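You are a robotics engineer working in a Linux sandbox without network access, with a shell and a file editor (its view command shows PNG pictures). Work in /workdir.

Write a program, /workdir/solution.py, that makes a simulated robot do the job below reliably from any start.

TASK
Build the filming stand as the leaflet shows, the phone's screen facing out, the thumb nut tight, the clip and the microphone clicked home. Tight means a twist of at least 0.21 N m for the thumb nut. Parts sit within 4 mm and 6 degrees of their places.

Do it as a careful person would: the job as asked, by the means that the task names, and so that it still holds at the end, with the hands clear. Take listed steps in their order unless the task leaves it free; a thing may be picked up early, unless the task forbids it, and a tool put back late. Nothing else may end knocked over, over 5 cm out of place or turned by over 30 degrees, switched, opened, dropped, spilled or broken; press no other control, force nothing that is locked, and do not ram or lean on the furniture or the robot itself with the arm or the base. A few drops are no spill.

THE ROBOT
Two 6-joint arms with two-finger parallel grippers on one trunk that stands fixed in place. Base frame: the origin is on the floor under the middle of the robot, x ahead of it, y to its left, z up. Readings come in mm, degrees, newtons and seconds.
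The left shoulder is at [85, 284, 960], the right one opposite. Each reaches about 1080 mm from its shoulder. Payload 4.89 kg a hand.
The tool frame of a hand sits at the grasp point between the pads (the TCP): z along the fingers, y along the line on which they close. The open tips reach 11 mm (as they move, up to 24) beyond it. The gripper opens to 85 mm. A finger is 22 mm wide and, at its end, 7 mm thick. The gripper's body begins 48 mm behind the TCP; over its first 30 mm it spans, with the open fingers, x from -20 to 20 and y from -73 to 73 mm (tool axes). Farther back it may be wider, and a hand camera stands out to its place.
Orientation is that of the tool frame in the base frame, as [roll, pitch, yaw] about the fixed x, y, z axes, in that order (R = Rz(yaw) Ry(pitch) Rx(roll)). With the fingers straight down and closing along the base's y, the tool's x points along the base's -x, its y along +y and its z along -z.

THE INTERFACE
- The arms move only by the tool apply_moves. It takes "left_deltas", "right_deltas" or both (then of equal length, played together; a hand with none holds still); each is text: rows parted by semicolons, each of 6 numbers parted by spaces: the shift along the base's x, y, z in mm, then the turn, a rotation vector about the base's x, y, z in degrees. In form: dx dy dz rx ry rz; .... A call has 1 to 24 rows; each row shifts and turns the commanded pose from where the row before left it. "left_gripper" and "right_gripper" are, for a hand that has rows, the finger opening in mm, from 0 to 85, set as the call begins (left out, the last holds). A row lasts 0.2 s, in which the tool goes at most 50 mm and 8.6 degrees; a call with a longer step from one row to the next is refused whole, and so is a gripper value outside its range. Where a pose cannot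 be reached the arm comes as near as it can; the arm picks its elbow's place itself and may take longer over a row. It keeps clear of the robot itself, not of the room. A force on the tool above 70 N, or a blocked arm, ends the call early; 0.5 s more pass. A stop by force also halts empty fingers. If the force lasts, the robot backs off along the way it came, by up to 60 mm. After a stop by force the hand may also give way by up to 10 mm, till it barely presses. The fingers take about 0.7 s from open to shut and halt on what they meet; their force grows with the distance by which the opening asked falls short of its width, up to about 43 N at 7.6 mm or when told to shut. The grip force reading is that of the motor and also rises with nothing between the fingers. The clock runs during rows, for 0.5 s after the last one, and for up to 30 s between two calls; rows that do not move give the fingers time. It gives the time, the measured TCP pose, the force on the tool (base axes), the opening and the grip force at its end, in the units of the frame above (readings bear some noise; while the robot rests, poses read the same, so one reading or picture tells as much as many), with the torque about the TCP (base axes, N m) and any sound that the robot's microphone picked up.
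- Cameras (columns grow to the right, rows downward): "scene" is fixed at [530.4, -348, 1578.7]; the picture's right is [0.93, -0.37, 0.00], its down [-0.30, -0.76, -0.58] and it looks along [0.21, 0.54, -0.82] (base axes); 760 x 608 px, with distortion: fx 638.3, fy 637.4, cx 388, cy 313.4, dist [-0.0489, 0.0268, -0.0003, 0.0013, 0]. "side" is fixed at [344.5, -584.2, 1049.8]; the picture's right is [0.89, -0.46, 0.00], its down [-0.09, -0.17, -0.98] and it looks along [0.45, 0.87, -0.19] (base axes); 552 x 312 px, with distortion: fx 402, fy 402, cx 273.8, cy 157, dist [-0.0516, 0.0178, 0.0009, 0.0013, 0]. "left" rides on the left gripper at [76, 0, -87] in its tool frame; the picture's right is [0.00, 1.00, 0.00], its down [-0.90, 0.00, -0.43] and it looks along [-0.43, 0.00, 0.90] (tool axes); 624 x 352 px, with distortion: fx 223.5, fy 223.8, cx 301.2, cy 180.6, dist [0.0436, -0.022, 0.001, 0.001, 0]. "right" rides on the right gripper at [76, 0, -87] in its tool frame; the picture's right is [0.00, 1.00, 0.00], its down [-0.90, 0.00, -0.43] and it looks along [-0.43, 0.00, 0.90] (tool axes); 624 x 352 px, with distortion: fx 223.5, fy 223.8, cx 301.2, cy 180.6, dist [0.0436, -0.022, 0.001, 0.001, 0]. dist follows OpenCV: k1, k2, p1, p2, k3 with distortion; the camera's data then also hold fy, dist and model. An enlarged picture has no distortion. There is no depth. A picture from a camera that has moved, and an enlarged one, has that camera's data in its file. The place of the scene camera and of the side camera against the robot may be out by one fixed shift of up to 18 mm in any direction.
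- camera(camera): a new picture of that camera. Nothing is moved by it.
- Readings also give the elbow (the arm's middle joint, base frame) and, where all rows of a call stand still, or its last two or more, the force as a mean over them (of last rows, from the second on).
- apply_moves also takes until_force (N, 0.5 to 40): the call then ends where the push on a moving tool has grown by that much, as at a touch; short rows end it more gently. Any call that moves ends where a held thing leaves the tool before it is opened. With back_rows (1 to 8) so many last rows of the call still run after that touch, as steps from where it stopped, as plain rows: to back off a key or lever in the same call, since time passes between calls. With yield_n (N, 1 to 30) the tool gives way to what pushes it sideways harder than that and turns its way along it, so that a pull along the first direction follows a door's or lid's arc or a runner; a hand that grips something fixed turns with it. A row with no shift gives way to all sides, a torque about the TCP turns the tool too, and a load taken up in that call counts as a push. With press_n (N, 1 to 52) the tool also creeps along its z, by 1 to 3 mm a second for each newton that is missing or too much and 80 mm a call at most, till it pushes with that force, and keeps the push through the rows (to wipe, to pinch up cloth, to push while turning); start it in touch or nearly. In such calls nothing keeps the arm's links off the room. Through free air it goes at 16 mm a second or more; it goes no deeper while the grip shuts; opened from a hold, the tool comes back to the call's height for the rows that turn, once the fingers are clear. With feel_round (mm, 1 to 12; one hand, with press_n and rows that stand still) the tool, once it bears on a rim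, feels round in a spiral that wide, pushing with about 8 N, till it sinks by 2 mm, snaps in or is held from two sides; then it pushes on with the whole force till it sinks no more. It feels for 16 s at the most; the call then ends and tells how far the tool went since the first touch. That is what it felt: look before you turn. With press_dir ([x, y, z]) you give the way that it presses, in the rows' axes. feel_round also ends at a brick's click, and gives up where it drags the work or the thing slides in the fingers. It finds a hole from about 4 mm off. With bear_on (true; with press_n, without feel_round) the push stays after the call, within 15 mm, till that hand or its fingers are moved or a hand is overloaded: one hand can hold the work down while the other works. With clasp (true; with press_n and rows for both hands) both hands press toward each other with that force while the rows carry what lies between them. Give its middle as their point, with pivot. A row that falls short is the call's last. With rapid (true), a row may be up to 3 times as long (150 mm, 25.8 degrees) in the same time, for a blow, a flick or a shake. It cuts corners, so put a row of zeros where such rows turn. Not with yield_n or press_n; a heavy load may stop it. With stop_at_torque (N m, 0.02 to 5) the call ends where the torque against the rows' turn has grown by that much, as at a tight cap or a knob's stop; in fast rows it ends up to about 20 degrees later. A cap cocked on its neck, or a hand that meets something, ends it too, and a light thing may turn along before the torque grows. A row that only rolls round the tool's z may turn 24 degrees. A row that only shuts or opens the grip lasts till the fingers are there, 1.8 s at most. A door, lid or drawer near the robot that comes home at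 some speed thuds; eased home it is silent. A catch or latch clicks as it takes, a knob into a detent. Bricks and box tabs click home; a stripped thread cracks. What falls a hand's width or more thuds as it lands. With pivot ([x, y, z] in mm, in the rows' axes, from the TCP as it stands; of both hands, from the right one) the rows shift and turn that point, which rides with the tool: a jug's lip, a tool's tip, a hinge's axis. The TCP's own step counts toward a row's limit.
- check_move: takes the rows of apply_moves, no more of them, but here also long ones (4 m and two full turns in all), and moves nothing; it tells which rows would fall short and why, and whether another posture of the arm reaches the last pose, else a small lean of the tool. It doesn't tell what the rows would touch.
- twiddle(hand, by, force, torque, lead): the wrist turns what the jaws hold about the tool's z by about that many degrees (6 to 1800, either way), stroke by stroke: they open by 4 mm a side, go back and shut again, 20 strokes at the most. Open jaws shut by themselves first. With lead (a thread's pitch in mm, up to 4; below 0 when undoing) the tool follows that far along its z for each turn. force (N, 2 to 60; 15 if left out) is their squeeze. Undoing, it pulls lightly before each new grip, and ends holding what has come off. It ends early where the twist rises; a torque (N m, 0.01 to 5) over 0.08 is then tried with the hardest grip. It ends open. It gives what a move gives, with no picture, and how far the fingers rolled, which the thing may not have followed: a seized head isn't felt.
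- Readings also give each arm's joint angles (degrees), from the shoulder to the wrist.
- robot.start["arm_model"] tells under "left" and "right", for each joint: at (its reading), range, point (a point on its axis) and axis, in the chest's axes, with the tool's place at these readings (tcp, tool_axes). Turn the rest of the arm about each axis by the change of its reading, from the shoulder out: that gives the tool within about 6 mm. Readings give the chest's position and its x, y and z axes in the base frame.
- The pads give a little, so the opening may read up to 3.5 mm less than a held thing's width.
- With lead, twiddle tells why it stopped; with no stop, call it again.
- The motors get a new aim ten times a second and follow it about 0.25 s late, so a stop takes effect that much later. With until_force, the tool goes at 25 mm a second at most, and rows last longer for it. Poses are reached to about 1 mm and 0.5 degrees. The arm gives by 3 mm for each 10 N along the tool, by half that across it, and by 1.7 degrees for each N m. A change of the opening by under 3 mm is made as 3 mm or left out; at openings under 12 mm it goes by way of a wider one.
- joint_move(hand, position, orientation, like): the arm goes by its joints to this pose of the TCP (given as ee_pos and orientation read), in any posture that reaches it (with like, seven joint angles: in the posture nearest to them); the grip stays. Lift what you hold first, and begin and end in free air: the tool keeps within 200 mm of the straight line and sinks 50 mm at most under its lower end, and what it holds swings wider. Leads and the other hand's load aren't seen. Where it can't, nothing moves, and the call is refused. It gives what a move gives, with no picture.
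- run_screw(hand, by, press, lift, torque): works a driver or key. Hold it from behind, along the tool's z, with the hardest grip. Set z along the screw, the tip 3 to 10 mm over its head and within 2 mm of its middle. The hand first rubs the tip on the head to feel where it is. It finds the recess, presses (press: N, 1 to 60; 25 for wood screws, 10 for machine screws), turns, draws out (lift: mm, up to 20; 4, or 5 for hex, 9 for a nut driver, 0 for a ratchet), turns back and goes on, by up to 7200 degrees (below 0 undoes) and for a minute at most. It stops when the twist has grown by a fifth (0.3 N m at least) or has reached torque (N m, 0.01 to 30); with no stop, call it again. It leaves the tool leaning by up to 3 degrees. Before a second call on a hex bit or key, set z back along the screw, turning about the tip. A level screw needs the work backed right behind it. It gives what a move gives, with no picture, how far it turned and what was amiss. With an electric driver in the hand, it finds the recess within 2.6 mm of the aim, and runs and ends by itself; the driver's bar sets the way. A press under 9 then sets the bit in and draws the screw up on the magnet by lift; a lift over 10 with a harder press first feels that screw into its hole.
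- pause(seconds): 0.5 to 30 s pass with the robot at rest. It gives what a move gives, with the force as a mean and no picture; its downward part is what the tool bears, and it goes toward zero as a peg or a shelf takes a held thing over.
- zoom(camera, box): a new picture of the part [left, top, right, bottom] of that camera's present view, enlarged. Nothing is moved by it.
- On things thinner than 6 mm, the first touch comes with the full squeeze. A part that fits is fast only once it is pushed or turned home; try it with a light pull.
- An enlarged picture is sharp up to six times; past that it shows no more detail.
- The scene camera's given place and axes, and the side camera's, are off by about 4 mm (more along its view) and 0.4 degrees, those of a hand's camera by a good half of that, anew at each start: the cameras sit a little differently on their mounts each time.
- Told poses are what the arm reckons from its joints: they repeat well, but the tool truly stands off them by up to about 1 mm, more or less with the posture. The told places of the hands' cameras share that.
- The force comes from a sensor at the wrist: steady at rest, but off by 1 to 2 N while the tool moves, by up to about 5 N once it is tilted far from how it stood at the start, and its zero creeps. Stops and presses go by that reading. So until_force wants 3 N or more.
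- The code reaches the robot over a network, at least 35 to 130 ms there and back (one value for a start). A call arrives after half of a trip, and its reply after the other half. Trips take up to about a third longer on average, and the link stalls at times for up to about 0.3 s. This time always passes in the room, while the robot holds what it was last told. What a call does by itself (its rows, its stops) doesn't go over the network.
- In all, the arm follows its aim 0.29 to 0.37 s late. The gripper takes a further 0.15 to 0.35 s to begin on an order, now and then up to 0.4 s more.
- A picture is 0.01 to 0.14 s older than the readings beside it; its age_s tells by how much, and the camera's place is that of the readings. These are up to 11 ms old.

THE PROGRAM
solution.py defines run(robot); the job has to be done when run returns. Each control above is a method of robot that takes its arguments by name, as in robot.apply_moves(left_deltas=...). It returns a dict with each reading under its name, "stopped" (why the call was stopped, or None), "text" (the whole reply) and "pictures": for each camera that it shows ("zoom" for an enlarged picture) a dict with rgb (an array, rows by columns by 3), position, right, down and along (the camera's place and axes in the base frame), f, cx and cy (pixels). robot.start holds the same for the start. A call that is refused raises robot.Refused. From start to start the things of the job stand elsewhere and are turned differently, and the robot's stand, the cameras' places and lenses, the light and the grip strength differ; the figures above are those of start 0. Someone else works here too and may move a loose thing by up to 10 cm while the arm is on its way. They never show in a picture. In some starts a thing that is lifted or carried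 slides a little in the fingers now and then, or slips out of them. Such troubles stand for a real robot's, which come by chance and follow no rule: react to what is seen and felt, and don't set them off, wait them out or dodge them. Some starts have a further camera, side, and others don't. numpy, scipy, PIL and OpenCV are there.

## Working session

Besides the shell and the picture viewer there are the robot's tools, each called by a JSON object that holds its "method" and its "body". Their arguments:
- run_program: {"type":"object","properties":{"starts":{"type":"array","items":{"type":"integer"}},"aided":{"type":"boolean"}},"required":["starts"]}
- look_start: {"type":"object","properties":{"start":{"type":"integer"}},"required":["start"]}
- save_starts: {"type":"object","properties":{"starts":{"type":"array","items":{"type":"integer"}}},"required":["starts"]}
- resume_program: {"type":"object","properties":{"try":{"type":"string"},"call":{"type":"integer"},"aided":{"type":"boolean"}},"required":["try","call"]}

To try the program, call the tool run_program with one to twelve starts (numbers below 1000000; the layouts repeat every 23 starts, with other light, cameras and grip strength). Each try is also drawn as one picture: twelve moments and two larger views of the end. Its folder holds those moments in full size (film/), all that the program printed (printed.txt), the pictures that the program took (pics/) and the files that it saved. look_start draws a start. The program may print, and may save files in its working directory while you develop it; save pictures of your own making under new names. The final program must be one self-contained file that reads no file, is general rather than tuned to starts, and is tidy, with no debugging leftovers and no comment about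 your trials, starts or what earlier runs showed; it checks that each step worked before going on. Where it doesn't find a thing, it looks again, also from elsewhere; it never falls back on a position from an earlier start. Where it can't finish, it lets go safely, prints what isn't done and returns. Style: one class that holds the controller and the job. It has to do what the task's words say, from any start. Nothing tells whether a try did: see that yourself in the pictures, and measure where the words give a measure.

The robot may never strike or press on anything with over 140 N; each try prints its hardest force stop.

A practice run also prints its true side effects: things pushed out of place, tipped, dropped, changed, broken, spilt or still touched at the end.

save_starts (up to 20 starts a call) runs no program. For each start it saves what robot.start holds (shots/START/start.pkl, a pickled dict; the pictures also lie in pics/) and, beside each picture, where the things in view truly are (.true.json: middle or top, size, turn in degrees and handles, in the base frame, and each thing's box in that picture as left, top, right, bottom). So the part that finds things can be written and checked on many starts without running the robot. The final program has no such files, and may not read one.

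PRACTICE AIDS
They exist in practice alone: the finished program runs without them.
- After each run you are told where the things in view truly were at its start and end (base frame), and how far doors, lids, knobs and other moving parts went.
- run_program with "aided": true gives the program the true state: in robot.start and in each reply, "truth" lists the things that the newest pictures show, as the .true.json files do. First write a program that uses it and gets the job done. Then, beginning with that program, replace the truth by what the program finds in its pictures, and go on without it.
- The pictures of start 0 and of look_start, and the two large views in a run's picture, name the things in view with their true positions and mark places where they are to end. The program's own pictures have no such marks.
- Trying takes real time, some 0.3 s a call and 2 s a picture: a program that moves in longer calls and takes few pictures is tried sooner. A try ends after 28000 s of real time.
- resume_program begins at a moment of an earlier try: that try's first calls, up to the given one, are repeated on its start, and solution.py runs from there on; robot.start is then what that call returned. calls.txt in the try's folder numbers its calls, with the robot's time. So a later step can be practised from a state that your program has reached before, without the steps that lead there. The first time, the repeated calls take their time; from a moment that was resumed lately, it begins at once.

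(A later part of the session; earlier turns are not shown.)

```bash
cd /workdir && cat src/h_grip.py
```

```text
# ---------------------------------------------------------------- choosing grips

# The leaflet's steps: what each part goes on, its place there and how deep the two engage.
SEATS = {
    'bank': ('base', shift(0, -36, 16), 17.5), 'pole': ('base', shift(0, 30, 16), 55),
    'bar': ('pole', shift(0, -24.6, 119.9), 24), 'nut': ('bar', shift(0, 24.6, 11.9), 13),
    'cradle': ('bar', shift(0, -23.4, 11.9), 16), 'phone': ('cradle', shift(0, 0, 23.4), 24),
    'clip': ('cradle', shift(0, 4, 94.5), 14), 'light': ('bar', shift(114, 25.2, 11.9), 16),
    'battery': ('light', shift(0, 14.1, 21.1), 23), 'filter': ('light', shift(0, -20.1, 21.1), 52),
    'mic': ('bar', shift(-114, 24.6, 11.9), 22), 'foam': ('mic', shift(0, 0, 54), 30)}
# How far over its place a part leaves the fingers: the nut rests on its thread, the filter slides home.
LET_GO = dict.fromkeys(SEATS, 0.0) | {'nut': 7.4, 'filter': 7.0}
# Where parts are gripped: point, closing axis, width, how far the fingertips go past the point, cost.
GRIP_SITES = {
    'base': [((0, 30, 52), 'y', 14.7, 14, 0)],
    'bank': [((0, 0, 44), 'y', 21.7, 12, 0), ((22, 0, 44), 'y', 21.7, 12, 0.3), ((-22, 0, 44), 'y', 21.7, 12, 0.3),
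             ((0, 0, 30), 'z', 60, 9, 1), ((28, 0, 30), 'z', 60, 7, 1.5), ((-28, 0, 30), 'z', 60, 7, 1.5)],
    'pole': [((0, 0, 100), 'y', 24, 10, 0), ((0, 0, 100), 'x', 31.9, 10, 0.1),
             ((0, 0, 30), 'y', 31.7, 10, 0.5), ((0, 0, 30), 'x', 39.7, 10, 0.5)],
    'bar': [((0, -5, 6), 'x', 32, 4.5, 0), ((32, 24.6, 6), 'y', 29.7, 4.5, 0.5), ((-32, 24.6, 6), 'y', 29.7, 4.5, 0.5),
            ((60, 24.6, 6), 'z', 11.9, 9, 2), ((-60, 24.6, 6), 'z', 11.9, 9, 2)],
    'nut': [((0, 0, 11), 'y', 31.7, 6, 0), ((0, 0, 8.5), 'z', 17, 6, 1)],
    'cradle': [((0, 9.5, 80), 'y', 7.7, 10, 0), ((0, 9.5, 70), 'x', 31.5, 3, 0.6), ((0, 0, 9), 'x', 40, 6, 1.5),
               ((42, 0, 20), 'y', 16.8, 6, 1.5), ((-42, 0, 20), 'y', 16.8, 6, 1.5)],
    'phone': [((31, 0, 54), 'y', 7.4, 12, 0), ((-31, 0, 54), 'y', 7.4, 12, 0), ((0, 0, 35.3), 'z', 70.7, 3.2, 1)],
    'clip': [((0, 3, 8), 'x', 27.8, 5.5, 0), ((0, 0, 7), 'y', 26.9, 5, 0.3), ((0, 5.5, 7.8), 'z', 15.6, 5, 1)],
    'light': [((0, -8.55, 60), 'y', 18.4, 10, 0), ((0, -0.7, 9), 'x', 50, 6, 1), ((0, -7, 58), 'x', 71.7, 0, 1),
              ((0, -0.7, 8), 'y', 44, 6, 1.5)],
    'battery': [((0, 3, 44), 'x', 38, 11, 0), ((0, 0, 40), 'x', 38, 8, 0.2), ((0, 0, 40), 'y', 19.6, 10, 0.2),
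                ((0, 0, 16), 'x', 38, 8, 1), ((0, 0, 27.8), 'z', 55.7, 7, 1)],
    'filter': [((0, 0, 55), 'y', 2.7, 8, 0), ((0, 0, 42), 'x', 64.2, 1.3, 1)],
    'mic': [((0, 0, 42), 'y', 18, 9, 0), ((0, 0, 25), 'y', 18, 9, 1)],
    'foam': [((0, 0, 20), 'y', 36, 8, 0)]}
JAW_AXES = {'x': turn('z', 90), 'y': np.eye(4), 'z': turn('x', 90)}
# Openings with which soft parts are held.
SOFT_GRIPS = {'foam': 32.0}
MOST_LEAN = 92.0
SHOVE_OPENING = 14.0


def gripped_shape(name, closing):
    """The model of a part between fingers that close along a direction of it."""
    corners = SHAPES[name].corners
    return model(corners - 0.08 * np.outer(corners @ closing, closing)) if name in SOFT_GRIPS else SHAPES[name]


def opening_for(width, skew=0.0):
    return min(width + 16 + 0.7 * abs(skew), 85.0)


def grips_for(name):
    """All tool poses, in a part's frame, in which the open hand fits round it."""
    shape, rows = SHAPES[name], []
    for point, axis, width, depth, cost in GRIP_SITES[name]:
        balls = hand_balls(opening_for(width))
        for angle, flip in product(range(-180, 180, 15), (0, 180)):
            slant = np.radians(abs((angle + 45) % 90 - 45))
            past = (depth - 11 * np.sin(slant)) / np.cos(slant)
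            pose = (shift(*point) @ JAW_AXES[axis] @ turn('y', angle) @ DOWN @ turn('z', flip)
                    @ shift(z=past - tip_reach(width)))
            corners = place(inverse(pose), shape.corners)
            back = np.clip(tip_reach(width) - corners[:, 2].min(), 20, 55) + 25
            approach = pose @ shift(z=-np.linspace(0, back, 8))
            if clearance(place(approach, balls[:, :3]), balls[:, 3], [(shape, np.eye(4))]).min() > 1.5:
                rows.append((pose, width, back, cost + 0.5 * np.sin(slant), np.vstack([balls, hand_balls(width)])))
    return SimpleNamespace(**dict(zip(('pose', 'width', 'back', 'cost', 'balls'), map(np.array, zip(*rows)))))


def twins(name):
    """The turns about its own axis that leave a part as it is."""
    return turn('z', np.arange(0, 360, PERIODS[name] or 15))


def part_balls(name):
    """Balls along the edges of a part."""
    points = SHAPES[name].point
    return np.c_[points[spread_out(points, 40)], np.full(40, 3.0)]


GRIPS = {name: grips_for(name) for name in GRIP_SITES}
PART_BALLS = {name: part_balls(name) for name in GRIP_SITES}


def key_poses(tools, back, rise):
    """The grip's pose twice, then poses on the way back and on the way up; even ones are gripping."""
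    return np.stack([tools, tools, shift(z=rise / 2) @ tools, tools @ shift(z=-back / 2),
                     shift(z=rise) @ tools, tools @ shift(z=-back)], -3)


def standing(things):
    """Those things that reach up from the table, as against the table and what is below it."""
    return [(shape, pose) for shape, pose in things if place(pose, shape.middle)[2] > TABLE_HEIGHT]


def grip_options(name, pose, rise, things=None, most_lean=MOST_LEAN, skews=(0,), seating=False):
    """Per hand and grip, the best way to handle a part at a pose: cost, tool pose in the part's frame, skew.

    A skewed hand leans sideways and tips the part into line as it closes.
    Without things, only the arm's range and the table top are regarded.
    """
    grips, count = GRIPS[name], len(twins(name))
    square = np.tile(twins(name)[:, None] @ grips.pose, (len(skews), 1, 1, 1))
    skews = np.repeat(skews, count)
    local = square @ (shift(z=12) @ turn('x', skews) @ shift(z=-12))[:, None]
    tools = pose @ local
    leaning, sloping = 180 - lean(tools), np.abs(square[..., :3, 1] @ pose[2, :3])
    way, index = np.nonzero((leaning < most_lean) & (sloping < 0.3))
    tools, balls = tools[way, index], grips.balls[index]
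    lowest = ((balls[..., :3] * tools[:, None, 2, :3]).sum(-1) - balls[..., 3]).min(1) + tools[:, 2, 3]
    way, index, tools = (array[lowest > TABLE_HEIGHT - 0.3] for array in (way, index, tools))
    basic = grips.cost[index] + 0.6 * (leaning[way, index] / 45) ** 2 + 3 * sloping[way, index] + (skews[way] / 12) ** 2
    poses = key_poses(tools, grips.back[index], rise)
    costs = np.full((2, *local.shape[:2]), np.inf)
    for h, hand in enumerate(HANDS):
        joints = joints_for(hand, poses if things else poses[:, 3:])
        total = basic + (strain(joints) + seating * stretch(joints)).max(1)
        for width, skew in product(np.unique(grips.width), np.unique(skews)) if things else ():
            some = np.isfinite(total) & (grips.width[index] == width) & (skews[way] == skew)
            shut, wide = hand_balls(width), hand_balls(opening_for(width, skew))
            gaps = np.minimum(arm_gap(hand, joints[some, ::2], shut, standing(things), LEAST_MARGIN),
                              arm_gap(hand, joints[some, 1::2], wide, standing(things), LEAST_MARGIN)).min(1)
            gripping = arm_gap(hand, joints[some, 1], wide, [*things, (SHAPES[name], pose)], LEAST_MARGIN)
            total[some] += np.where((gaps > 1) & (gripping > 0.5), 2 * np.exp((1 - gaps) / 3), np.inf)
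            total[some] += crowding(hand, joints[some], things).max(1)
        costs[h, way, index] = total
    best = costs.argmin(1)
    return SimpleNamespace(cost=costs.min(1), grip=local[best, np.arange(len(grips.pose))], skew=skews[best])


def pick_options(name, pose, things):
    """The ways to pick a part up; skewed ones are regarded only where square ones are hard."""
    options = grip_options(name, pose, LIFT, things)
    if options.cost.min() > 2.5 and name not in SLOTS:
        return grip_options(name, pose, LIFT, things, skews=(0, -10, 10, -20, 20, -30, 30))
    return options


def seat_options(name, seat, things=None):
    """The ways to mount a part; the nut has to be turned from straight above."""
    return grip_options(name, seat @ shift(z=LET_GO[name]), SEATS[name][2] + 20 - LET_GO[name], things,
                        5 if name == 'nut' else MOST_LEAN, seating=True)


def plan_move(name, hand, index, taking, leaving, spot=None):
    """A move of a part, by one hand and grip, to a spot on the table or else to its seat."""
    width = GRIPS[name].width[index]
    return SimpleNamespace(
        name=name, hand=HANDS[hand], index=index, width=width, opening=opening_for(width, taking.skew[hand, index]),
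        back=GRIPS[name].back[index], take=taking.grip[hand, index], leave=leaving.grip[hand, index], spot=spot,
        outdated=False)


def pressing_pose(name, pose, grip):
    """The pose of the shut hand, turned as for a grip, whose fingertips rest on top of a part."""
    middle, boxes = np.array(GRIP_SITES[name][0][0][:2]), SHAPES[name].boxes
    top = (boxes[:, 2] + boxes[:, 5])[(np.abs(boxes[:, :2] - middle) < boxes[:, 3:5] + 5).all(1)].max()
    rotation, balls = (pose @ grip)[:3, :3], hand_balls(0)
    tips = balls[balls[:, 2] > 15]
    undersides = tips[:, :3] @ rotation.T - tips[:, 3:] * [0, 0, 1]
    lowest = undersides[undersides[:, 2] < undersides[:, 2].min() + 1].mean(0)
    return frame(rotation, place(pose, np.r_[middle, top]) - lowest)


def room_at(poses, points, table, things):
    """Per pose, how far some points of a part are from the table's edges and from what stands on it."""
    points = place(poses, points)
    return np.minimum(to_edge(points, table).min(1), clearance(points, 0.0, standing(things), 40.0))


def free_spots(name, table, things, upright, count=120):
    """Poses in which a part can be put down on the table with room round it."""
    chance, spots = np.random.default_rng(0), []
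    for resting in RESTING[name]:
        if lean(resting) < 10 or not upright:
            middle = place(resting, SHAPES[name].middle) * [1, 1, 0]
            x, y, yaw = chance.uniform((-600, -320, 0), (400, 100, 360), (15 * count, 3)).T
            poses = table @ shift(x, y) @ turn('z', yaw) @ shift(*-middle) @ resting
            spots += list(poses[room_at(poses, PART_BALLS[name][:, :3], table, things) > 30][:count])
    return spots


def shove_ways(name, pose, table, things):
    """Shifts that take a part over the table to where it has more room and is easier to grip; best first."""
    around, length = np.array(list(product(range(0, 360, 15), (40, 80, 130, 190)))).T
    ways = turn('z', around)[:, :3, 0] * length[:, None]
    tracks = shift(*(np.linspace(0, 1, 12)[:, None, None] * ways).T) @ pose
    room = room_at(tracks.reshape(-1, 4, 4), PART_BALLS[name][:, :3], table, things).reshape(len(ways), -1)
    free = room.min(1) > min(room[0, 0], 8) - 1
    ways, ends, room, length = ways[free], tracks[free, -1], room[free], length[free]
    far = np.linalg.norm(ends[:, None, :2, 3] - [place(SIDE[hand], ARM_FOOT)[:2] for hand in HANDS], axis=-1).min(1)
    grips = [np.isfinite(grip_options(name, end, LIFT, things).cost).sum() for end in ends]
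    costs = (far - 750).clip(0) / 50 - room[:, -1] / 10 - room.mean(1) / 20 + length / 100 - 3 * np.log1p(grips)
    return ways[np.argsort(costs)]


def shoving_poses(name, pose, toward):
    """Tool poses in which the fingertips, coming along a direction, are about to touch a part."""
    shape, balls = SHAPES[name], hand_balls(SHOVE_OPENING)
    leaning, around, roll = np.array(list(product((3, 15, 30, 45, 60), range(0, 360, 30), range(0, 360, 45)))).T
    tools = turn('z', around) @ turn('y', leaning) @ turn('z', roll) @ DOWN
    tips = balls[balls[:, 2] > 5]
    centres, heights = place(tools, tips[:, :3]), place(pose, shape.corners)[:, 2]
    lowest = (centres[..., 2] - tips[:, 3]).min(1)
    origins = place(pose, shape.middle) - place(tools, [(0, 0, 21)])[:, 0]
    origins[:, 2] = heights.min() + min(4, np.ptp(heights) / 6) - lowest
    backs = origins[:, None] - np.arange(150, -1, -3)[:, None] * toward
    touching = clearance(backs[:, :, None] + centres[:, None], tips[:, 3], [(shape, pose)], 7.0) < 6
    return (shift(*backs[np.arange(len(backs)), touching.argmax(1)].T) @ tools)[touching.any(1)]


def plan_shove(name, pose, way, starts, things):
    """The hand, and its poses over the start and at the start, that best move a part by a shift; or None."""
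    balls, plans = hand_balls(SHOVE_OPENING), []
    poses = np.stack([starts @ shift(z=-50), starts, starts @ shift(z=-25),
                      *(shift(*share * way) @ starts for share in (0.25, 0.5, 0.75, 1))], 1)
    for hand in HANDS:
        joints = joints_for(hand, poses)
        index = np.flatnonzero(np.isfinite(joints).all((1, 2)))
        gaps = np.minimum(arm_gap(hand, joints[index], balls, standing(things)).min(1),
                          arm_gap(hand, joints[index, :3], balls, [*things, (SHAPES[name], pose)]).min(1) + 2)
        costs = strain(joints[index]).max(1) + (180 - lean(starts[index])) / 25 + 2 * np.exp(-gaps / 4)
        plans += [(cost, hand, *poses[i, :2]) for cost, i, gap in zip(costs, index, gaps) if gap > 2]
    return min(plans, key=lambda plan: plan[0])[1:] if plans else None


def shove_plans(name, pose, table, things):
    """Yields ways to move a part with the fingertips: the shift, whether they press on its top, the hand and poses."""
    on_top = shoving_poses(name, pose, np.array([0, 0, -1]))
    for way in shove_ways(name, pose, table, things):
        for pressing in False, True:
            plan = plan_shove(name, pose, way, on_top if pressing else shoving_poses(name, pose, unit(way)), things)
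            if plan:
                yield way, pressing, *plan


def base_sites(base, table, fixed, loose):
    """Poses for the base near the one it has: the effort of each move, and the loose parts in its way."""
    steps = np.r_[-200:-49:20, -40:41:10, 60:201:20]
    x, y, yaw = np.array(list(product(steps, steps, (0, -12, 12, -25, 25, -50, 50, -90, 90, 180))), float).T
    sites = shift(x, y) @ base @ turn('z', yaw)
    efforts = np.hypot(x, y) / 60 + np.abs(yaw) / 50 + 2 * ((np.hypot(x, y) > 45) | (np.abs(yaw) > 25))
    plate = mesh(np.linspace(-72, 72, 9), np.linspace(-55, 55, 7), 8)
    free = room_at(sites, plate, table, fixed) > 17
    sites, efforts, names = sites[free], efforts[free], np.array(list(loose))
    blocked = np.array([room_at(sites, plate, table, [(SHAPES[name], loose[name])]) < 17 for name in names]).T
    efforts += 2.5 * blocked.sum(1)
    return [(sites[i], efforts[i], names[blocked[i]].tolist()) for i in np.argsort(efforts)]


def joint_points(name, pose, target, height=60):
    """Points on the lower end of a part, both where it is and where it is going."""
    points = PART_BALLS[name][:, :3]
    return place(np.array([pose, target]), points[points[:, 2] < height]).reshape(-1, 3)


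def cheapest_route(costs, goals):
    """The moves (state reached, hand, grip) that lead from state 0 to the best end.

    costs: per state, hand and grip; goals: per state, the cost of ending there.
    """
    flat, values, moves = costs.reshape(len(costs), -1), [goals], []
    for _ in range(3):
        arriving = flat + values[-1][:, None]
        leaving = flat + arriving.min(0) + 2.5
        moves.append((leaving.argmin(1), arriving.argmin(0)))
        values.append(np.minimum(leaving.min(1), goals))
    route, state = [], 0
    for (grip, target), value in zip(moves[::-1], values[::-1]):
        if value[state] < goals[state]:
            route.append((target[grip[state]], *np.unravel_index(grip[state], costs.shape[1:])))
            state = route[-1][0]
    return route
```

```bash
cd /workdir && sed -n 1,500p src/z_job.py
```

```text
# ---------------------------------------------------------------- the job

SEARCH_ORDER = ('leaflet', 'base', 'bar', 'rest', 'phone', 'filter', 'bank', 'cradle', 'battery', 'foam',
                'nut', 'clip', 'mic', 'light', 'pole')
# How far a camera's pose may be off: as told, once it is calibrated, and against its own hand.
AS_TOLD = {'left': (2, 2, 4.5, 0.2, 0.2, 0.2), 'right': (2, 2, 4.5, 0.2, 0.2, 0.2), 'scene': (4, 4, 12, 0.3, 0.3, 0.3)}
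CALIBRATED = dict.fromkeys(AS_TOLD, (1.5, 1.5, 2, 0.12, 0.12, 0.12))
OWN_CAMERA = (0.6, 0.6, 1.0, 0.08, 0.08, 0.08)
# How far a part's pose may be off: in the fingers (tool axes), and on the stand.
IN_HAND = (2.5, 0.3, 2.5, 0.4, 4, 0.5)
ON_STAND = (2, 2, 0.7, 0.4, 0.4, 1.5)
IN_SEAT = (2, 2, 4, 2, 2, 3)
# Where else to look for it: slid in the fingers, and pushed aside with the stand.
SLIDES = np.array([shift(x, 0, z) @ turn('y', pitch) for x, z, pitch in
                   product(range(-30, 31, 3), range(-21, 43, 3), range(-24, 25, 3))])
PUSHES = np.array([shift(x, y) @ turn('z', yaw) for x, y, yaw in
                   product(range(-12, 13, 3), range(-12, 13, 3), range(-6, 7, 3))])
# Scores from which a search's result is possible, likely and sure.
FOUND, LIKELY, SURE = 0.33, 0.42, 0.5
# Fingers that stand closer than this have nothing between them.
EMPTY = 1.3
# Distances and elevations from which a camera overlooks a part of the table.
OVERVIEW = (280, 350, 430, 550), (40, 55, 70, 85)
# How far a part may seem to be off a seat in which it sits well.
SEATED = np.array([3, 3, 2.5, 4, 4, 4])
GIVE = np.array([0.15, 0.15, 0.35])
SNAP_FITS = ('clip', 'mic')
NUT_TORQUE = 0.3
MOST_PUSH = 55.0
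# How deep a part has to be in its seat to stay there.
ENGAGED = 8.0
DETOUR = 4.0
HARD_TO_REACH = ('battery', 'filter', 'phone')
# Parts that pass close by a taller neighbour come in from this far off along their y axis.
BYPASS = {'phone': -20, 'battery': 20}
SLACK = {'clip': 5.0, 'mic': 5.0}


class StandBuilder:
    """Controls the robot and builds the stand."""

    def __init__(self, robot):
        self.robot, self.reading = robot, robot.start
        self.lenses = robot.start['pictures']
        self.mount_errors = dict.fromkeys(AS_TOLD, np.eye(4))
        self.whites = dict.fromkeys(AS_TOLD, np.array([180.0, 169, 150]))
        self.table = None
        self.things = {}
        self.clutter = UNSURVEYED
        self.mounted = []
        self.held = None
        self.just_seen = set()
        self.unoriented = set()
        self.clicked = self.slipped = self.tight = False
        self.bumps = 0
        self.free = np.zeros(3)
        self.setbacks = {name: np.zeros((2, len(grips.pose))) for name, grips in GRIPS.items()}

    # ---- readings and simple moves

    def call(self, control, **arguments):
        self.reading = getattr(self.robot, control)(**arguments)
        self.clicked |= any(sound in self.reading['text'] for sound in ('heard: snap', 'heard: click'))
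        self.slipped |= 'left the tool' in (self.reading['stopped'] or '')
        return self.reading['stopped']

    def tool(self, hand):
        rotation = Rotation.from_euler('xyz', self.reading[hand + '_orientation'], degrees=True)
        return frame(rotation.as_matrix(), self.reading[hand + '_ee_pos'])

    def joints(self, hand):
        return np.delete(self.reading[hand + '_joint angles'], 2)

    def width(self, hand):
        return float(np.clip(self.reading[hand + '_width'], 0, 85))

    def force(self, hand):
        return np.array(self.reading[hand + '_wrist_force'])

    def rows(self, hand, steps, **options):
        text = '; '.join(' '.join(f'{number:.3f}' for number in step) for step in steps)
        return self.call('apply_moves', **{hand + '_deltas': text}, **options)

    def nudge(self, hand, way, **options):
        return self.rows(hand, [np.r_[way, 0, 0, 0] / 2] * 2, **options)

    def follow(self, hand, poses, **options):
        """Leads the tool through poses, one row each; returns why it was stopped, if it was."""
        for first in range(0, len(poses), 24):
            path = [self.tool(hand), *poses[first:first + 24]]
            steps = np.array([pose_step(start, end) for start, end in zip(path, path[1:])])
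            if np.linalg.norm(steps[0, :3]) > 49 or np.linalg.norm(steps[0, 3:]) > 8.5:
                return 'the tool is off its path'
            stopped = self.rows(hand, steps, **options)
            if stopped:
                return stopped
        return None

    def line(self, hand, goal, pace=15.0, **options):
        """Moves the tool straight to a pose, by pace (mm) a row."""
        start = self.tool(hand)
        step = pose_step(start, goal)
        count = int(max(np.linalg.norm(step[:3]) / pace, np.linalg.norm(step[3:]) / 5)) + 1
        return self.follow(hand, [apply_step(start, step * (i + 1) / count) for i in range(count)], **options)

    def settle(self, hand, goal):
        """Works off the small sideways error that friction in the joints leaves."""
        for _ in range(5):
            error = goal[:3, 3] - self.tool(hand)[:3, 3]
            if np.hypot(*error[:2]) < 0.35:
                return
            self.nudge(hand, 0.6 * error)

    def ease(self, hand):
        """Gives way till the force on the tool is about what it was in free air."""
        for _ in range(3):
            extra = self.force(hand) - self.free
            if np.linalg.norm(extra) < 4:
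                return
            self.nudge(hand, 0.8 * GIVE * extra)

    def grip(self, hand, opening):
        """Sets the fingers' opening and waits till they stand."""
        self.rows(hand, np.zeros((4, 6)), **{hand + '_gripper': float(opening)})
        for _ in range(3):
            before = self.width(hand)
            if abs(before - opening) < 1 or self.reading[hand + '_finger_force'] > 25:
                return
            self.call('pause', seconds=0.5)
            if abs(self.width(hand) - before) < 0.3:
                return

    # ---- moving through the room

    def known(self):
        """The poses of all things, a held one included."""
        if self.held is None:
            return dict(self.things)
        return self.things | {self.held.name: self.tool(self.held.hand) @ inverse(self.held.grip)}

    def carries(self, hand):
        return self.held is not None and self.held.hand == hand

    def tool_balls(self, hand):
        balls = hand_balls(self.width(hand))
        if not self.carries(hand):
            return balls
        part = PART_BALLS[self.held.name]
        return np.vstack([np.c_[place(inverse(self.held.grip), part[:, :3]), part[:, 3]], balls])

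    def robot_balls(self):
        balls = [arm_balls(hand, self.joints(hand), hand_balls(self.width(hand))) for hand in HANDS]
        return tuple(map(np.concatenate, zip(*balls)))

    def obstacles(self, things):
        """The room and some things in it, as a list of (shape, pose)."""
        return ([(shape, np.eye(4)) for shape in TRUNK] + [(shape, self.table) for shape in ROOM + self.clutter]
                + [(SHAPES[name], pose) for name, pose in things.items()])

    def surroundings(self, hand, others=()):
        """All that an arm has to keep clear of; others are postures that the other arm is going to take."""
        postures = [self.joints(OTHER[hand]), *others]
        return self.obstacles(self.things) + [arm_obstacle(OTHER[hand], postures)]

    def travel(self, hand, goal):
        """Takes an arm to a posture through free air; tells whether it got there."""
        if self.bumps > 2 or (self.carries(hand) and not self.holding()):
            return False
        balls, things = self.tool_balls(hand), self.surroundings(hand)
        route = plan_route(hand, self.joints(hand), goal, balls, things, TABLE_HEIGHT + 165)
        if route is None:
            return False
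        if self.carries(hand):
            route = safer_route(hand, route, balls, things, self.risk)
        poses = [self.tool(hand), *thin_out(tool_pose(hand, subdivide(hand, route)), 26 if self.carries(hand) else 36)]
        stopped = self.follow(hand, poses[1:])
        if stopped and ('blocked' in stopped or 'force' in stopped):
            self.bumps += 1
            reached = np.argmin([pose_distance(pose, self.tool(hand), 5) for pose in poses])
            self.line(hand, poses[max(reached - 1, 0)])
            self.follow(hand, poses[:reached][::-1][:5])
        return not stopped and np.linalg.norm(self.tool(hand)[:3, 3] - poses[-1][:3, 3]) < 10

    def risk(self, tools):
        """How unsafe some poses of the tool are for the part that it holds."""
        points = place(tools @ inverse(self.held.grip), PART_BALLS[self.held.name][:12, :3])
        bulky = {name: self.things[name] for name in ('base', 'rest', 'leaflet') if name in self.things}
        return carrying_risk(points, self.table, standing(self.obstacles(bulky)))

    def park(self, hand, others=()):
        """Takes an arm well out of the way."""
        postures = parking_postures(hand)
        postures = postures[arm_gap(hand, postures, self.tool_balls(hand), self.surroundings(hand, others)) > 25]
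        outward = (tool_pose(hand, postures) @ SIDE[hand])[:, 1, 3] * SIDE[hand][1, 1]
        costs = strain(postures) + np.abs(postures - self.joints(hand)).sum(1) / 300 + np.abs(outward + 520) / 150
        return any(self.travel(hand, postures[i]) for i in np.argsort(costs)[:4])

    def reach(self, hand, pose):
        """Takes the tool to a pose through free air, parking the other arm if it is in the way."""
        goal = joints_for(hand, pose)
        if np.isnan(goal[0]):
            return False
        if clearance(*arm_balls(hand, goal, self.tool_balls(hand)), self.surroundings(hand)[-1:]) > 15:
            if self.travel(hand, goal):
                return True
        self.park(OTHER[hand], np.linspace(self.joints(hand), goal, 4)[1:])
        return self.travel(hand, goal)

    # ---- pictures

    def camera(self, source):
        lens = self.lenses[source]
        if source in HANDS:
            return self.tool(source) @ HAND_CAMERA @ self.mount_errors[source]
        told = frame(np.c_[lens['right'], lens['down'], lens['along']], lens['position'])
        return rigid(told) @ self.mount_errors[source]

    def view(self, source, boxes):
        """A view made of enlargements of some boxes, given as fractions of the camera's picture."""
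        size = np.tile(self.lenses[source]['rgb'].shape[1::-1], 2)
        tiles = [self.robot.zoom(camera=source, box=[round(float(v), 1) for v in box * size])['pictures']['zoom']
                 for box in np.asarray(boxes)]
        view = make_view(source, stitch(tiles) if len(tiles) > 1 else tiles[0], self.camera(source),
                         *self.robot_balls(), self.known())
        white = None if self.table is None else table_white(view, self.table)
        view.white = self.whites[source] if white is None else white
        return view

    def panorama(self, source):
        return self.view(source, [(x, y, x + 0.52, y + 0.52) for x, y in product((0, 0.48), repeat=2)])

    def close_views(self, points, sources=tuple(AS_TOLD)):
        """An enlarged view of some points from each camera that has them in sight."""
        views = []
        for source in sources:
            camera = self.camera(source)
            spots = picture_spots(self.lenses[source], place(inverse(camera), points))
            seen = ((spots > 0) & (spots < 1)).all(1) & past_balls(points, camera[:3, 3], *self.robot_balls())
            if seen.mean() > 0.25:
                low, high = spots[seen].min(0), spots[seen].max(0)
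                half = np.clip(0.57 * (high - low).max(), 1 / 12, 0.5)
                middle = ((low + high) / 2).clip(half, 1 - half)
                views.append(self.view(source, [np.r_[middle - half, middle + half]]))
        return views

    def go_and_watch(self, hand, points, distances, elevations, shunned=(), others=()):
        """Takes a hand to where its camera sees most of some points, from another side than some shunned eyes.

        others: postures that the other arm is going to take, the first one while it is watched.
        """
        target, now = points.mean(0), self.joints(hand)
        postures, cameras = viewpoints(hand, target, distances, elevations)
        postures, cameras = np.vstack([[now], postures]), np.vstack([[self.camera(hand)], cameras])
        eyes, spots = cameras[:, :3, 3], picture_spots(self.lenses[hand], place(inverse(cameras), points))
        seen = ((spots > 0.05) & (spots < (0.95, 0.85))).all(-1)
        costs = (strain(postures) + np.abs(postures - now).sum(1) / 500
                 + np.linalg.norm(eyes - target, axis=1) / 400 + 4 * (1 - seen.mean(1)))
        costs[0] -= 0.2
        for eye in shunned:
            costs += 5 * np.exp(-np.linalg.norm(unit(eyes - target) - unit(eye - target), axis=1) / 0.25)
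        best = np.argsort(costs)[:900]
        best = best[arm_gap(hand, postures[best], self.tool_balls(hand), self.surroundings(hand, others)) > 25][:80]
        other = OTHER[hand]
        balls = arm_balls(other, others[0] if len(others) else self.joints(other), hand_balls(self.width(other)))
        for i in best:
            own = arm_balls(hand, postures[i], self.tool_balls(hand))
            clear = past_balls(points, eyes[i], *balls) & past_balls(points, eyes[i], *own)
            costs[i] += 4 * np.mean(seen[i] & ~clear)
        return any(i == 0 or self.travel(hand, postures[i]) for i in sorted(best, key=costs.__getitem__)[:4])

    def watch_anew(self, points, views, distances, elevations):
        """Takes a hand, if possible a free and near one, to see some points from a new side; gives that hand."""
        middle = points.mean(0)
        eyes = both_sides([view.camera[:3, 3] for view in views], middle)
        hands = sorted(self.nearest_hands(middle), key=self.carries)
        return list(islice((hand for hand in hands if self.go_and_watch(hand, points, distances, elevations, eyes)), 1))

    # ---- finding the parts

    def survey(self):
        """Finds the table and looks it over from several sides."""
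        views = [self.panorama(source) for source in ('scene', *HANDS)]
        self.table = find_table(views[0], views[1:])
        for hand, across in zip(HANDS, (-400, 0)):
            area = mesh(np.linspace(-280, 280, 6) + across, np.linspace(-330, 150, 5))
            for _ in range(2):
                eyes = [view.camera[:3, 3] for view in views if view.source in HANDS]
                if self.go_and_watch(hand, place(self.table, area), (400, 470, 550, 650), (45, 55, 65, 75, 85), eyes):
                    views.append(self.panorama(hand))
        return views

    def search(self, name, views, around=None, radius=0.0, fallen=False, mounts=None):
        """The best pose for a thing on the table, or near a point of it, and its score."""
        cell = 10.0 if name == 'leaflet' else 5.0 if around is None else 4.0
        spots = place(self.table, mesh(np.arange(-670, 670, cell), np.arange(-355, 355, cell)))[:, :2]
        if around is not None:
            spots = spots[np.linalg.norm(spots - around[:2], axis=1) < radius]
        if self.clutter is not UNSURVEYED:
            points = np.c_[spots, np.full(len(spots), TABLE_HEIGHT + 40)]
            spots = spots[clearance(points[:, None], 0.0, [(shape, self.table) for shape in self.clutter]) > -4]
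        found, rough = [(None, 0.0)], [np.zeros((0, 4, 4))]
        fallen = fallen and name in SEATS
        for resting in RESTING[name] + ON_EDGE.get(name, []) if fallen else AS_LAID_OUT.get(name, [np.eye(4)]):
            for rise in (0, 10, 20) if fallen else (0,):
                poses = table_poses(name, shift(z=rise) @ resting, spots, views, cell)
                rough.append(front_runners(name, poses, views, cell, 6) if len(poses) else poses)
                if rise == 0:
                    found.append(best_pose(name, rough[-1], views, play(name, resting), cell, mounts))
        if fallen:
            pose, score = propped_pose(name, np.vstack(rough), views, mounts)
            found.append((pose, score - 0.04))
        if name in SLOTS and 'rest' in self.things:
            poses = slot_poses(name, self.things['rest'], range(-45, 46, 3), (-20, 20), (-3, 0, 3), fallen)
            found.append(best_pose(name, poses, views, SLOTTED, 3.0, mounts))
        return max(found, key=lambda result: result[1])

    def find(self, name, views, **options):
        """Takes the result of a search as a thing's pose if it is good enough; gives its score."""
        pose, score = self.search(name, views, **options)
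        if score > FOUND:
            self.things[name] = pose
        return score

    def calibrate(self, views):
        """Fits the cameras' mounting errors together with the poses of the things found so far."""
        guesses = [guess(name, pose, play(name, pose), views) for name, pose in without(self.things, 'leaflet').items()]
        errors = fit(guesses, AS_TOLD, reach=4)
        self.things.update({item.name: item.pose for item in guesses})
        self.correct(views, errors)

    def correct(self, views, errors):
        for source, error in errors.items():
            self.mount_errors[source] = self.mount_errors[source] @ error
            for view in views:
                if view.source == source:
                    view.camera = view.camera @ error

    def take_stock(self, views):
        """Finds the parts on the table and calibrates the cameras by them; gives each part's score."""
        for source in AS_TOLD:
            whites = [table_white(view, self.table) for view in views if view.source == source]
            whites = [white for white in whites if white is not None]
            if whites:
                self.whites[source] = np.median(whites, axis=0)
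        for view in views:
            view.things, view.white = self.things, self.whites[view.source]
        fixed, views = views[0], views[:0:-1]
        scores = {}
        for name in SEARCH_ORDER:
            scores[name] = self.find(name, views, mounts=AS_TOLD if name in SEARCH_ORDER[:3] else None)
            if name == 'rest':
                self.calibrate(views)
            if name == 'clip':
                self.correct([fixed], {'scene': camera_shift(fixed, without(self.things, 'leaflet'))})
                views.append(fixed)
                self.calibrate(views)
        self.calibrate(views)
        for name in SEARCH_ORDER:
            if scores[name] < SURE + 0.12:
                scores[name] = self.find(name, views)
        return without(scores, 'leaflet')

    def nearest_hands(self, point):
        return sorted(HANDS, key=lambda hand: np.linalg.norm(place(SIDE[hand], ARM_FOOT) - point))

    def sightings(self, name, around):
        """Looks round a point, then all over the table, from ever new sides; yields a thing's poses and scores."""
        views, places = [], [] if around is None else [around] * 2
        for middle in places + [place(self.table, (x, -130, 0)) for x in (-430, -150, 130) * 2]:
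            views[:0] = map(self.panorama, self.watch_anew(patch(middle), views, *OVERVIEW))
            if len(views) >= 2:
                near = around if len(views) == 2 else None
                pose, score = self.search(name, [*views[:3], self.panorama('scene')], near, 300, fallen=True)
                if score > FOUND:
                    yield pose, score

    def confirm(self, name, pose):
        """Searches again, in enlarged views, where a thing may be; gives the pose and its score."""
        points = place(pose @ shift(*SHAPES[name].middle), wall(*np.outer(SHAPES[name].half + 15, (-1, 1))))
        views = self.close_views(points)
        views[:0] = self.close_views(points, self.watch_anew(points, views, *OVERVIEW))
        pose, score = self.search(name, views, place(pose, CORES[name][0]), 45, fallen=True)
        if name == 'filter' and score > FOUND and not slotted(name, pose):
            # It is nearly square.
            pose, score = best_pose(name, flipped(name, pose, 'y', np.array([0, 90])), views, PROPPED, 3.0)
        return pose, score if len(views) > 1 else 0.7 * score

    def look_for(self, name, around=None):
        """Finds a thing that isn't where it was thought to be, in any pose."""
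        former = {part: self.things.pop(part) for part in (name, *(self.mounted if name == 'base' else ()))
                  if part in self.things}
        best, most = None, LIKELY
        for sighting, first in self.sightings(name, around):
            pose, score = self.confirm(name, sighting)
            score = max(score, (score + first) / 2)
            if score > most:
                best, most = pose, score
            if score > SURE:
                break
        if best is None:
            self.things.update(former)
            raise RuntimeError(f'the {name} is nowhere to be seen')
        self.things[name] = best
        self.things.update((part, self.seat_of(part)) for part in self.mounted if part not in self.things)
        self.just_seen.add(name)
        self.unoriented |= {name} & MARKS.keys()

    def displaced(self, hand, name):
        """Those of a part and its loose neighbours that seem to have been moved."""
        here, names = self.things[name][:3, 3], set()
        views = [self.view(hand, [(0, 0, 1, 1)]), *self.close_views(patch(here), ['scene'])]
        for other, pose in without(self.things, 'leaflet', *self.just_seen, *self.mounted).items():
            (score,), (shown,) = evidence(other, pose[None], views, 3.0)
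            if other == name or (np.linalg.norm(pose[:3, 3] - here) < 220 and shown > 0.3 and score < 0.35):
                found, merit = self.search(other, views, place(pose, CORES[other][0]), 125)
                if merit > LIKELY and evidence(other, found[None], views, 3.0)[0][0] > score + 0.12:
                    if np.linalg.norm(place(found - pose, SHAPES[other].middle)) > (13 if slotted(other, pose) else 4):
                        names.add(other)
        return names

    def orient(self, name, either_end):
        """Makes sure which face of the phone is its screen and, if in doubt, which end of a part is its top."""
        pose, views = self.things[name], []
        middle, (width, _, height) = place(pose, SHAPES[name].middle), SHAPES[name].half
        face = place(pose, mesh(np.linspace(-width, width, 4), np.linspace(0, 2 * height, 3))[:, [0, 2, 1]])
        eyes = [middle + pose[:3, :3] @ (turn('y', angle)[:3, 0] * 300) for angle in range(0, 360, 30)]
        hands = self.nearest_hands(middle)
        for hand in hands[0], *hands, *hands:
            if self.go_and_watch(hand, face, (250, 330, 430), (25, 35, 45, 65), eyes):
                views += self.close_views(face, [hand])
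                eyes.append(self.camera(hand)[:3, 3])
            front = sum(screen_votes(self.things[name], view) for view in views) if name == 'phone' else 1.0
            pose = self.things[name] if front >= 0 else flipped(name, self.things[name], 'z')
            top = sum(top_votes(name, pose, view) for view in views) if either_end else 1.0
            if abs(front) > 0.45 and (abs(top) > 0.45 or (name == 'phone' and pose[2, 1] < -0.8)):
                break
        self.things[name] = pose if top >= 0 else flipped(name, pose, 'y')
        if abs(top) > 0.2:
            self.unoriented.discard(name)

    # ---- planning

    def layout_before(self, name, things):
        """The other things as they will stand when a part's turn comes, and that part's place."""
        things = dict(things)
        for part, (parent, seat, _) in SEATS.items():
            if part == name:
                return self.obstacles(without(things, name)), things[parent] @ seat
            if part not in self.mounted:
                things[part] = things[parent] @ seat

    def spots_for(self, name, things, upright):
        """Where a part can be put down among some things."""
        spots = free_spots(name, self.table, things, upright)
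        if name in SLOTS:
            spots += list(slot_poses(name, self.things['rest'], (0, -20, 20), [SLOTS[name]], [0], not upright))
        return spots

    def next_move(self, name, site=None):
        """The move of a part to its seat, or else to a spot from which its seat is easier to reach.

        With a site, the part has to make room for the base there.
        """
        later, seat = self.layout_before(name, self.things if site is None else self.things | {'base': site})
        now, here = self.obstacles(without(self.things, name)), self.things[name]
        taking, seating = pick_options(name, here, later), seat_options(name, seat, later)
        direct = taking.cost + seating.cost + self.setbacks[name] + (0 if site is None else np.inf)
        if direct.min() > seating.cost.min() + DETOUR:
            spots = [here] + self.spots_for(name, now + later, lean(here) < 10)
            options = [pick_options(name, here, now)] + [grip_options(name, spot, LIFT) for spot in spots[1:]]
            awkward, unchecked = (lean(np.array(spots)) > 10) + 2.0 * (name in SLOTS), np.arange(len(spots)) > 0
            awkward[1:] += 4 * np.exp(-to_edge(np.array(spots)[1:, :3, 3], self.table) / 40)
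            while True:
                costs = np.array([option.cost for option in options]) + (awkward + 0.3 * unchecked)[:, None, None]
                costs[0] += self.setbacks[name]
                route = cheapest_route(costs, np.r_[direct.min() + awkward[0], (costs[1:] + seating.cost).min((1, 2))])
                if not route:
                    break
                states = [state for state, _, _ in route if unchecked[state]]
                if not states:
                    state, hand, index = route[0]
                    return plan_move(name, hand, index, options[0], options[state], spots[state])
                for state in states:
                    options[state], unchecked[state] = grip_options(name, spots[state], LIFT, now + later), False
        if np.isfinite(direct.min()):
            return plan_move(name, *np.unravel_index(direct.argmin(), direct.shape), taking, seating)
        return None

    def site_cost(self, things, takings, limit=np.inf):
        """How hard the whole job is in a layout: first by reach alone, then among the things; inf if over a limit."""
        costs = dict.fromkeys(takings, 0.0)
        for thorough, name in product((False, True), sorted(takings, key=lambda name: name not in HARD_TO_REACH)):
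            later, seat = self.layout_before(name, things)
            seating = seat_options(name, seat, later if thorough else None).cost
            taking = pick_options(name, things[name], later).cost if thorough and name in SLOTS else takings[name]
            detour = np.inf if name in SLOTS else seating.min() + DETOUR
            costs[name] = min((taking + seating).min(), detour, 30)
            if np.linalg.norm(list(costs.values())) > limit:
```

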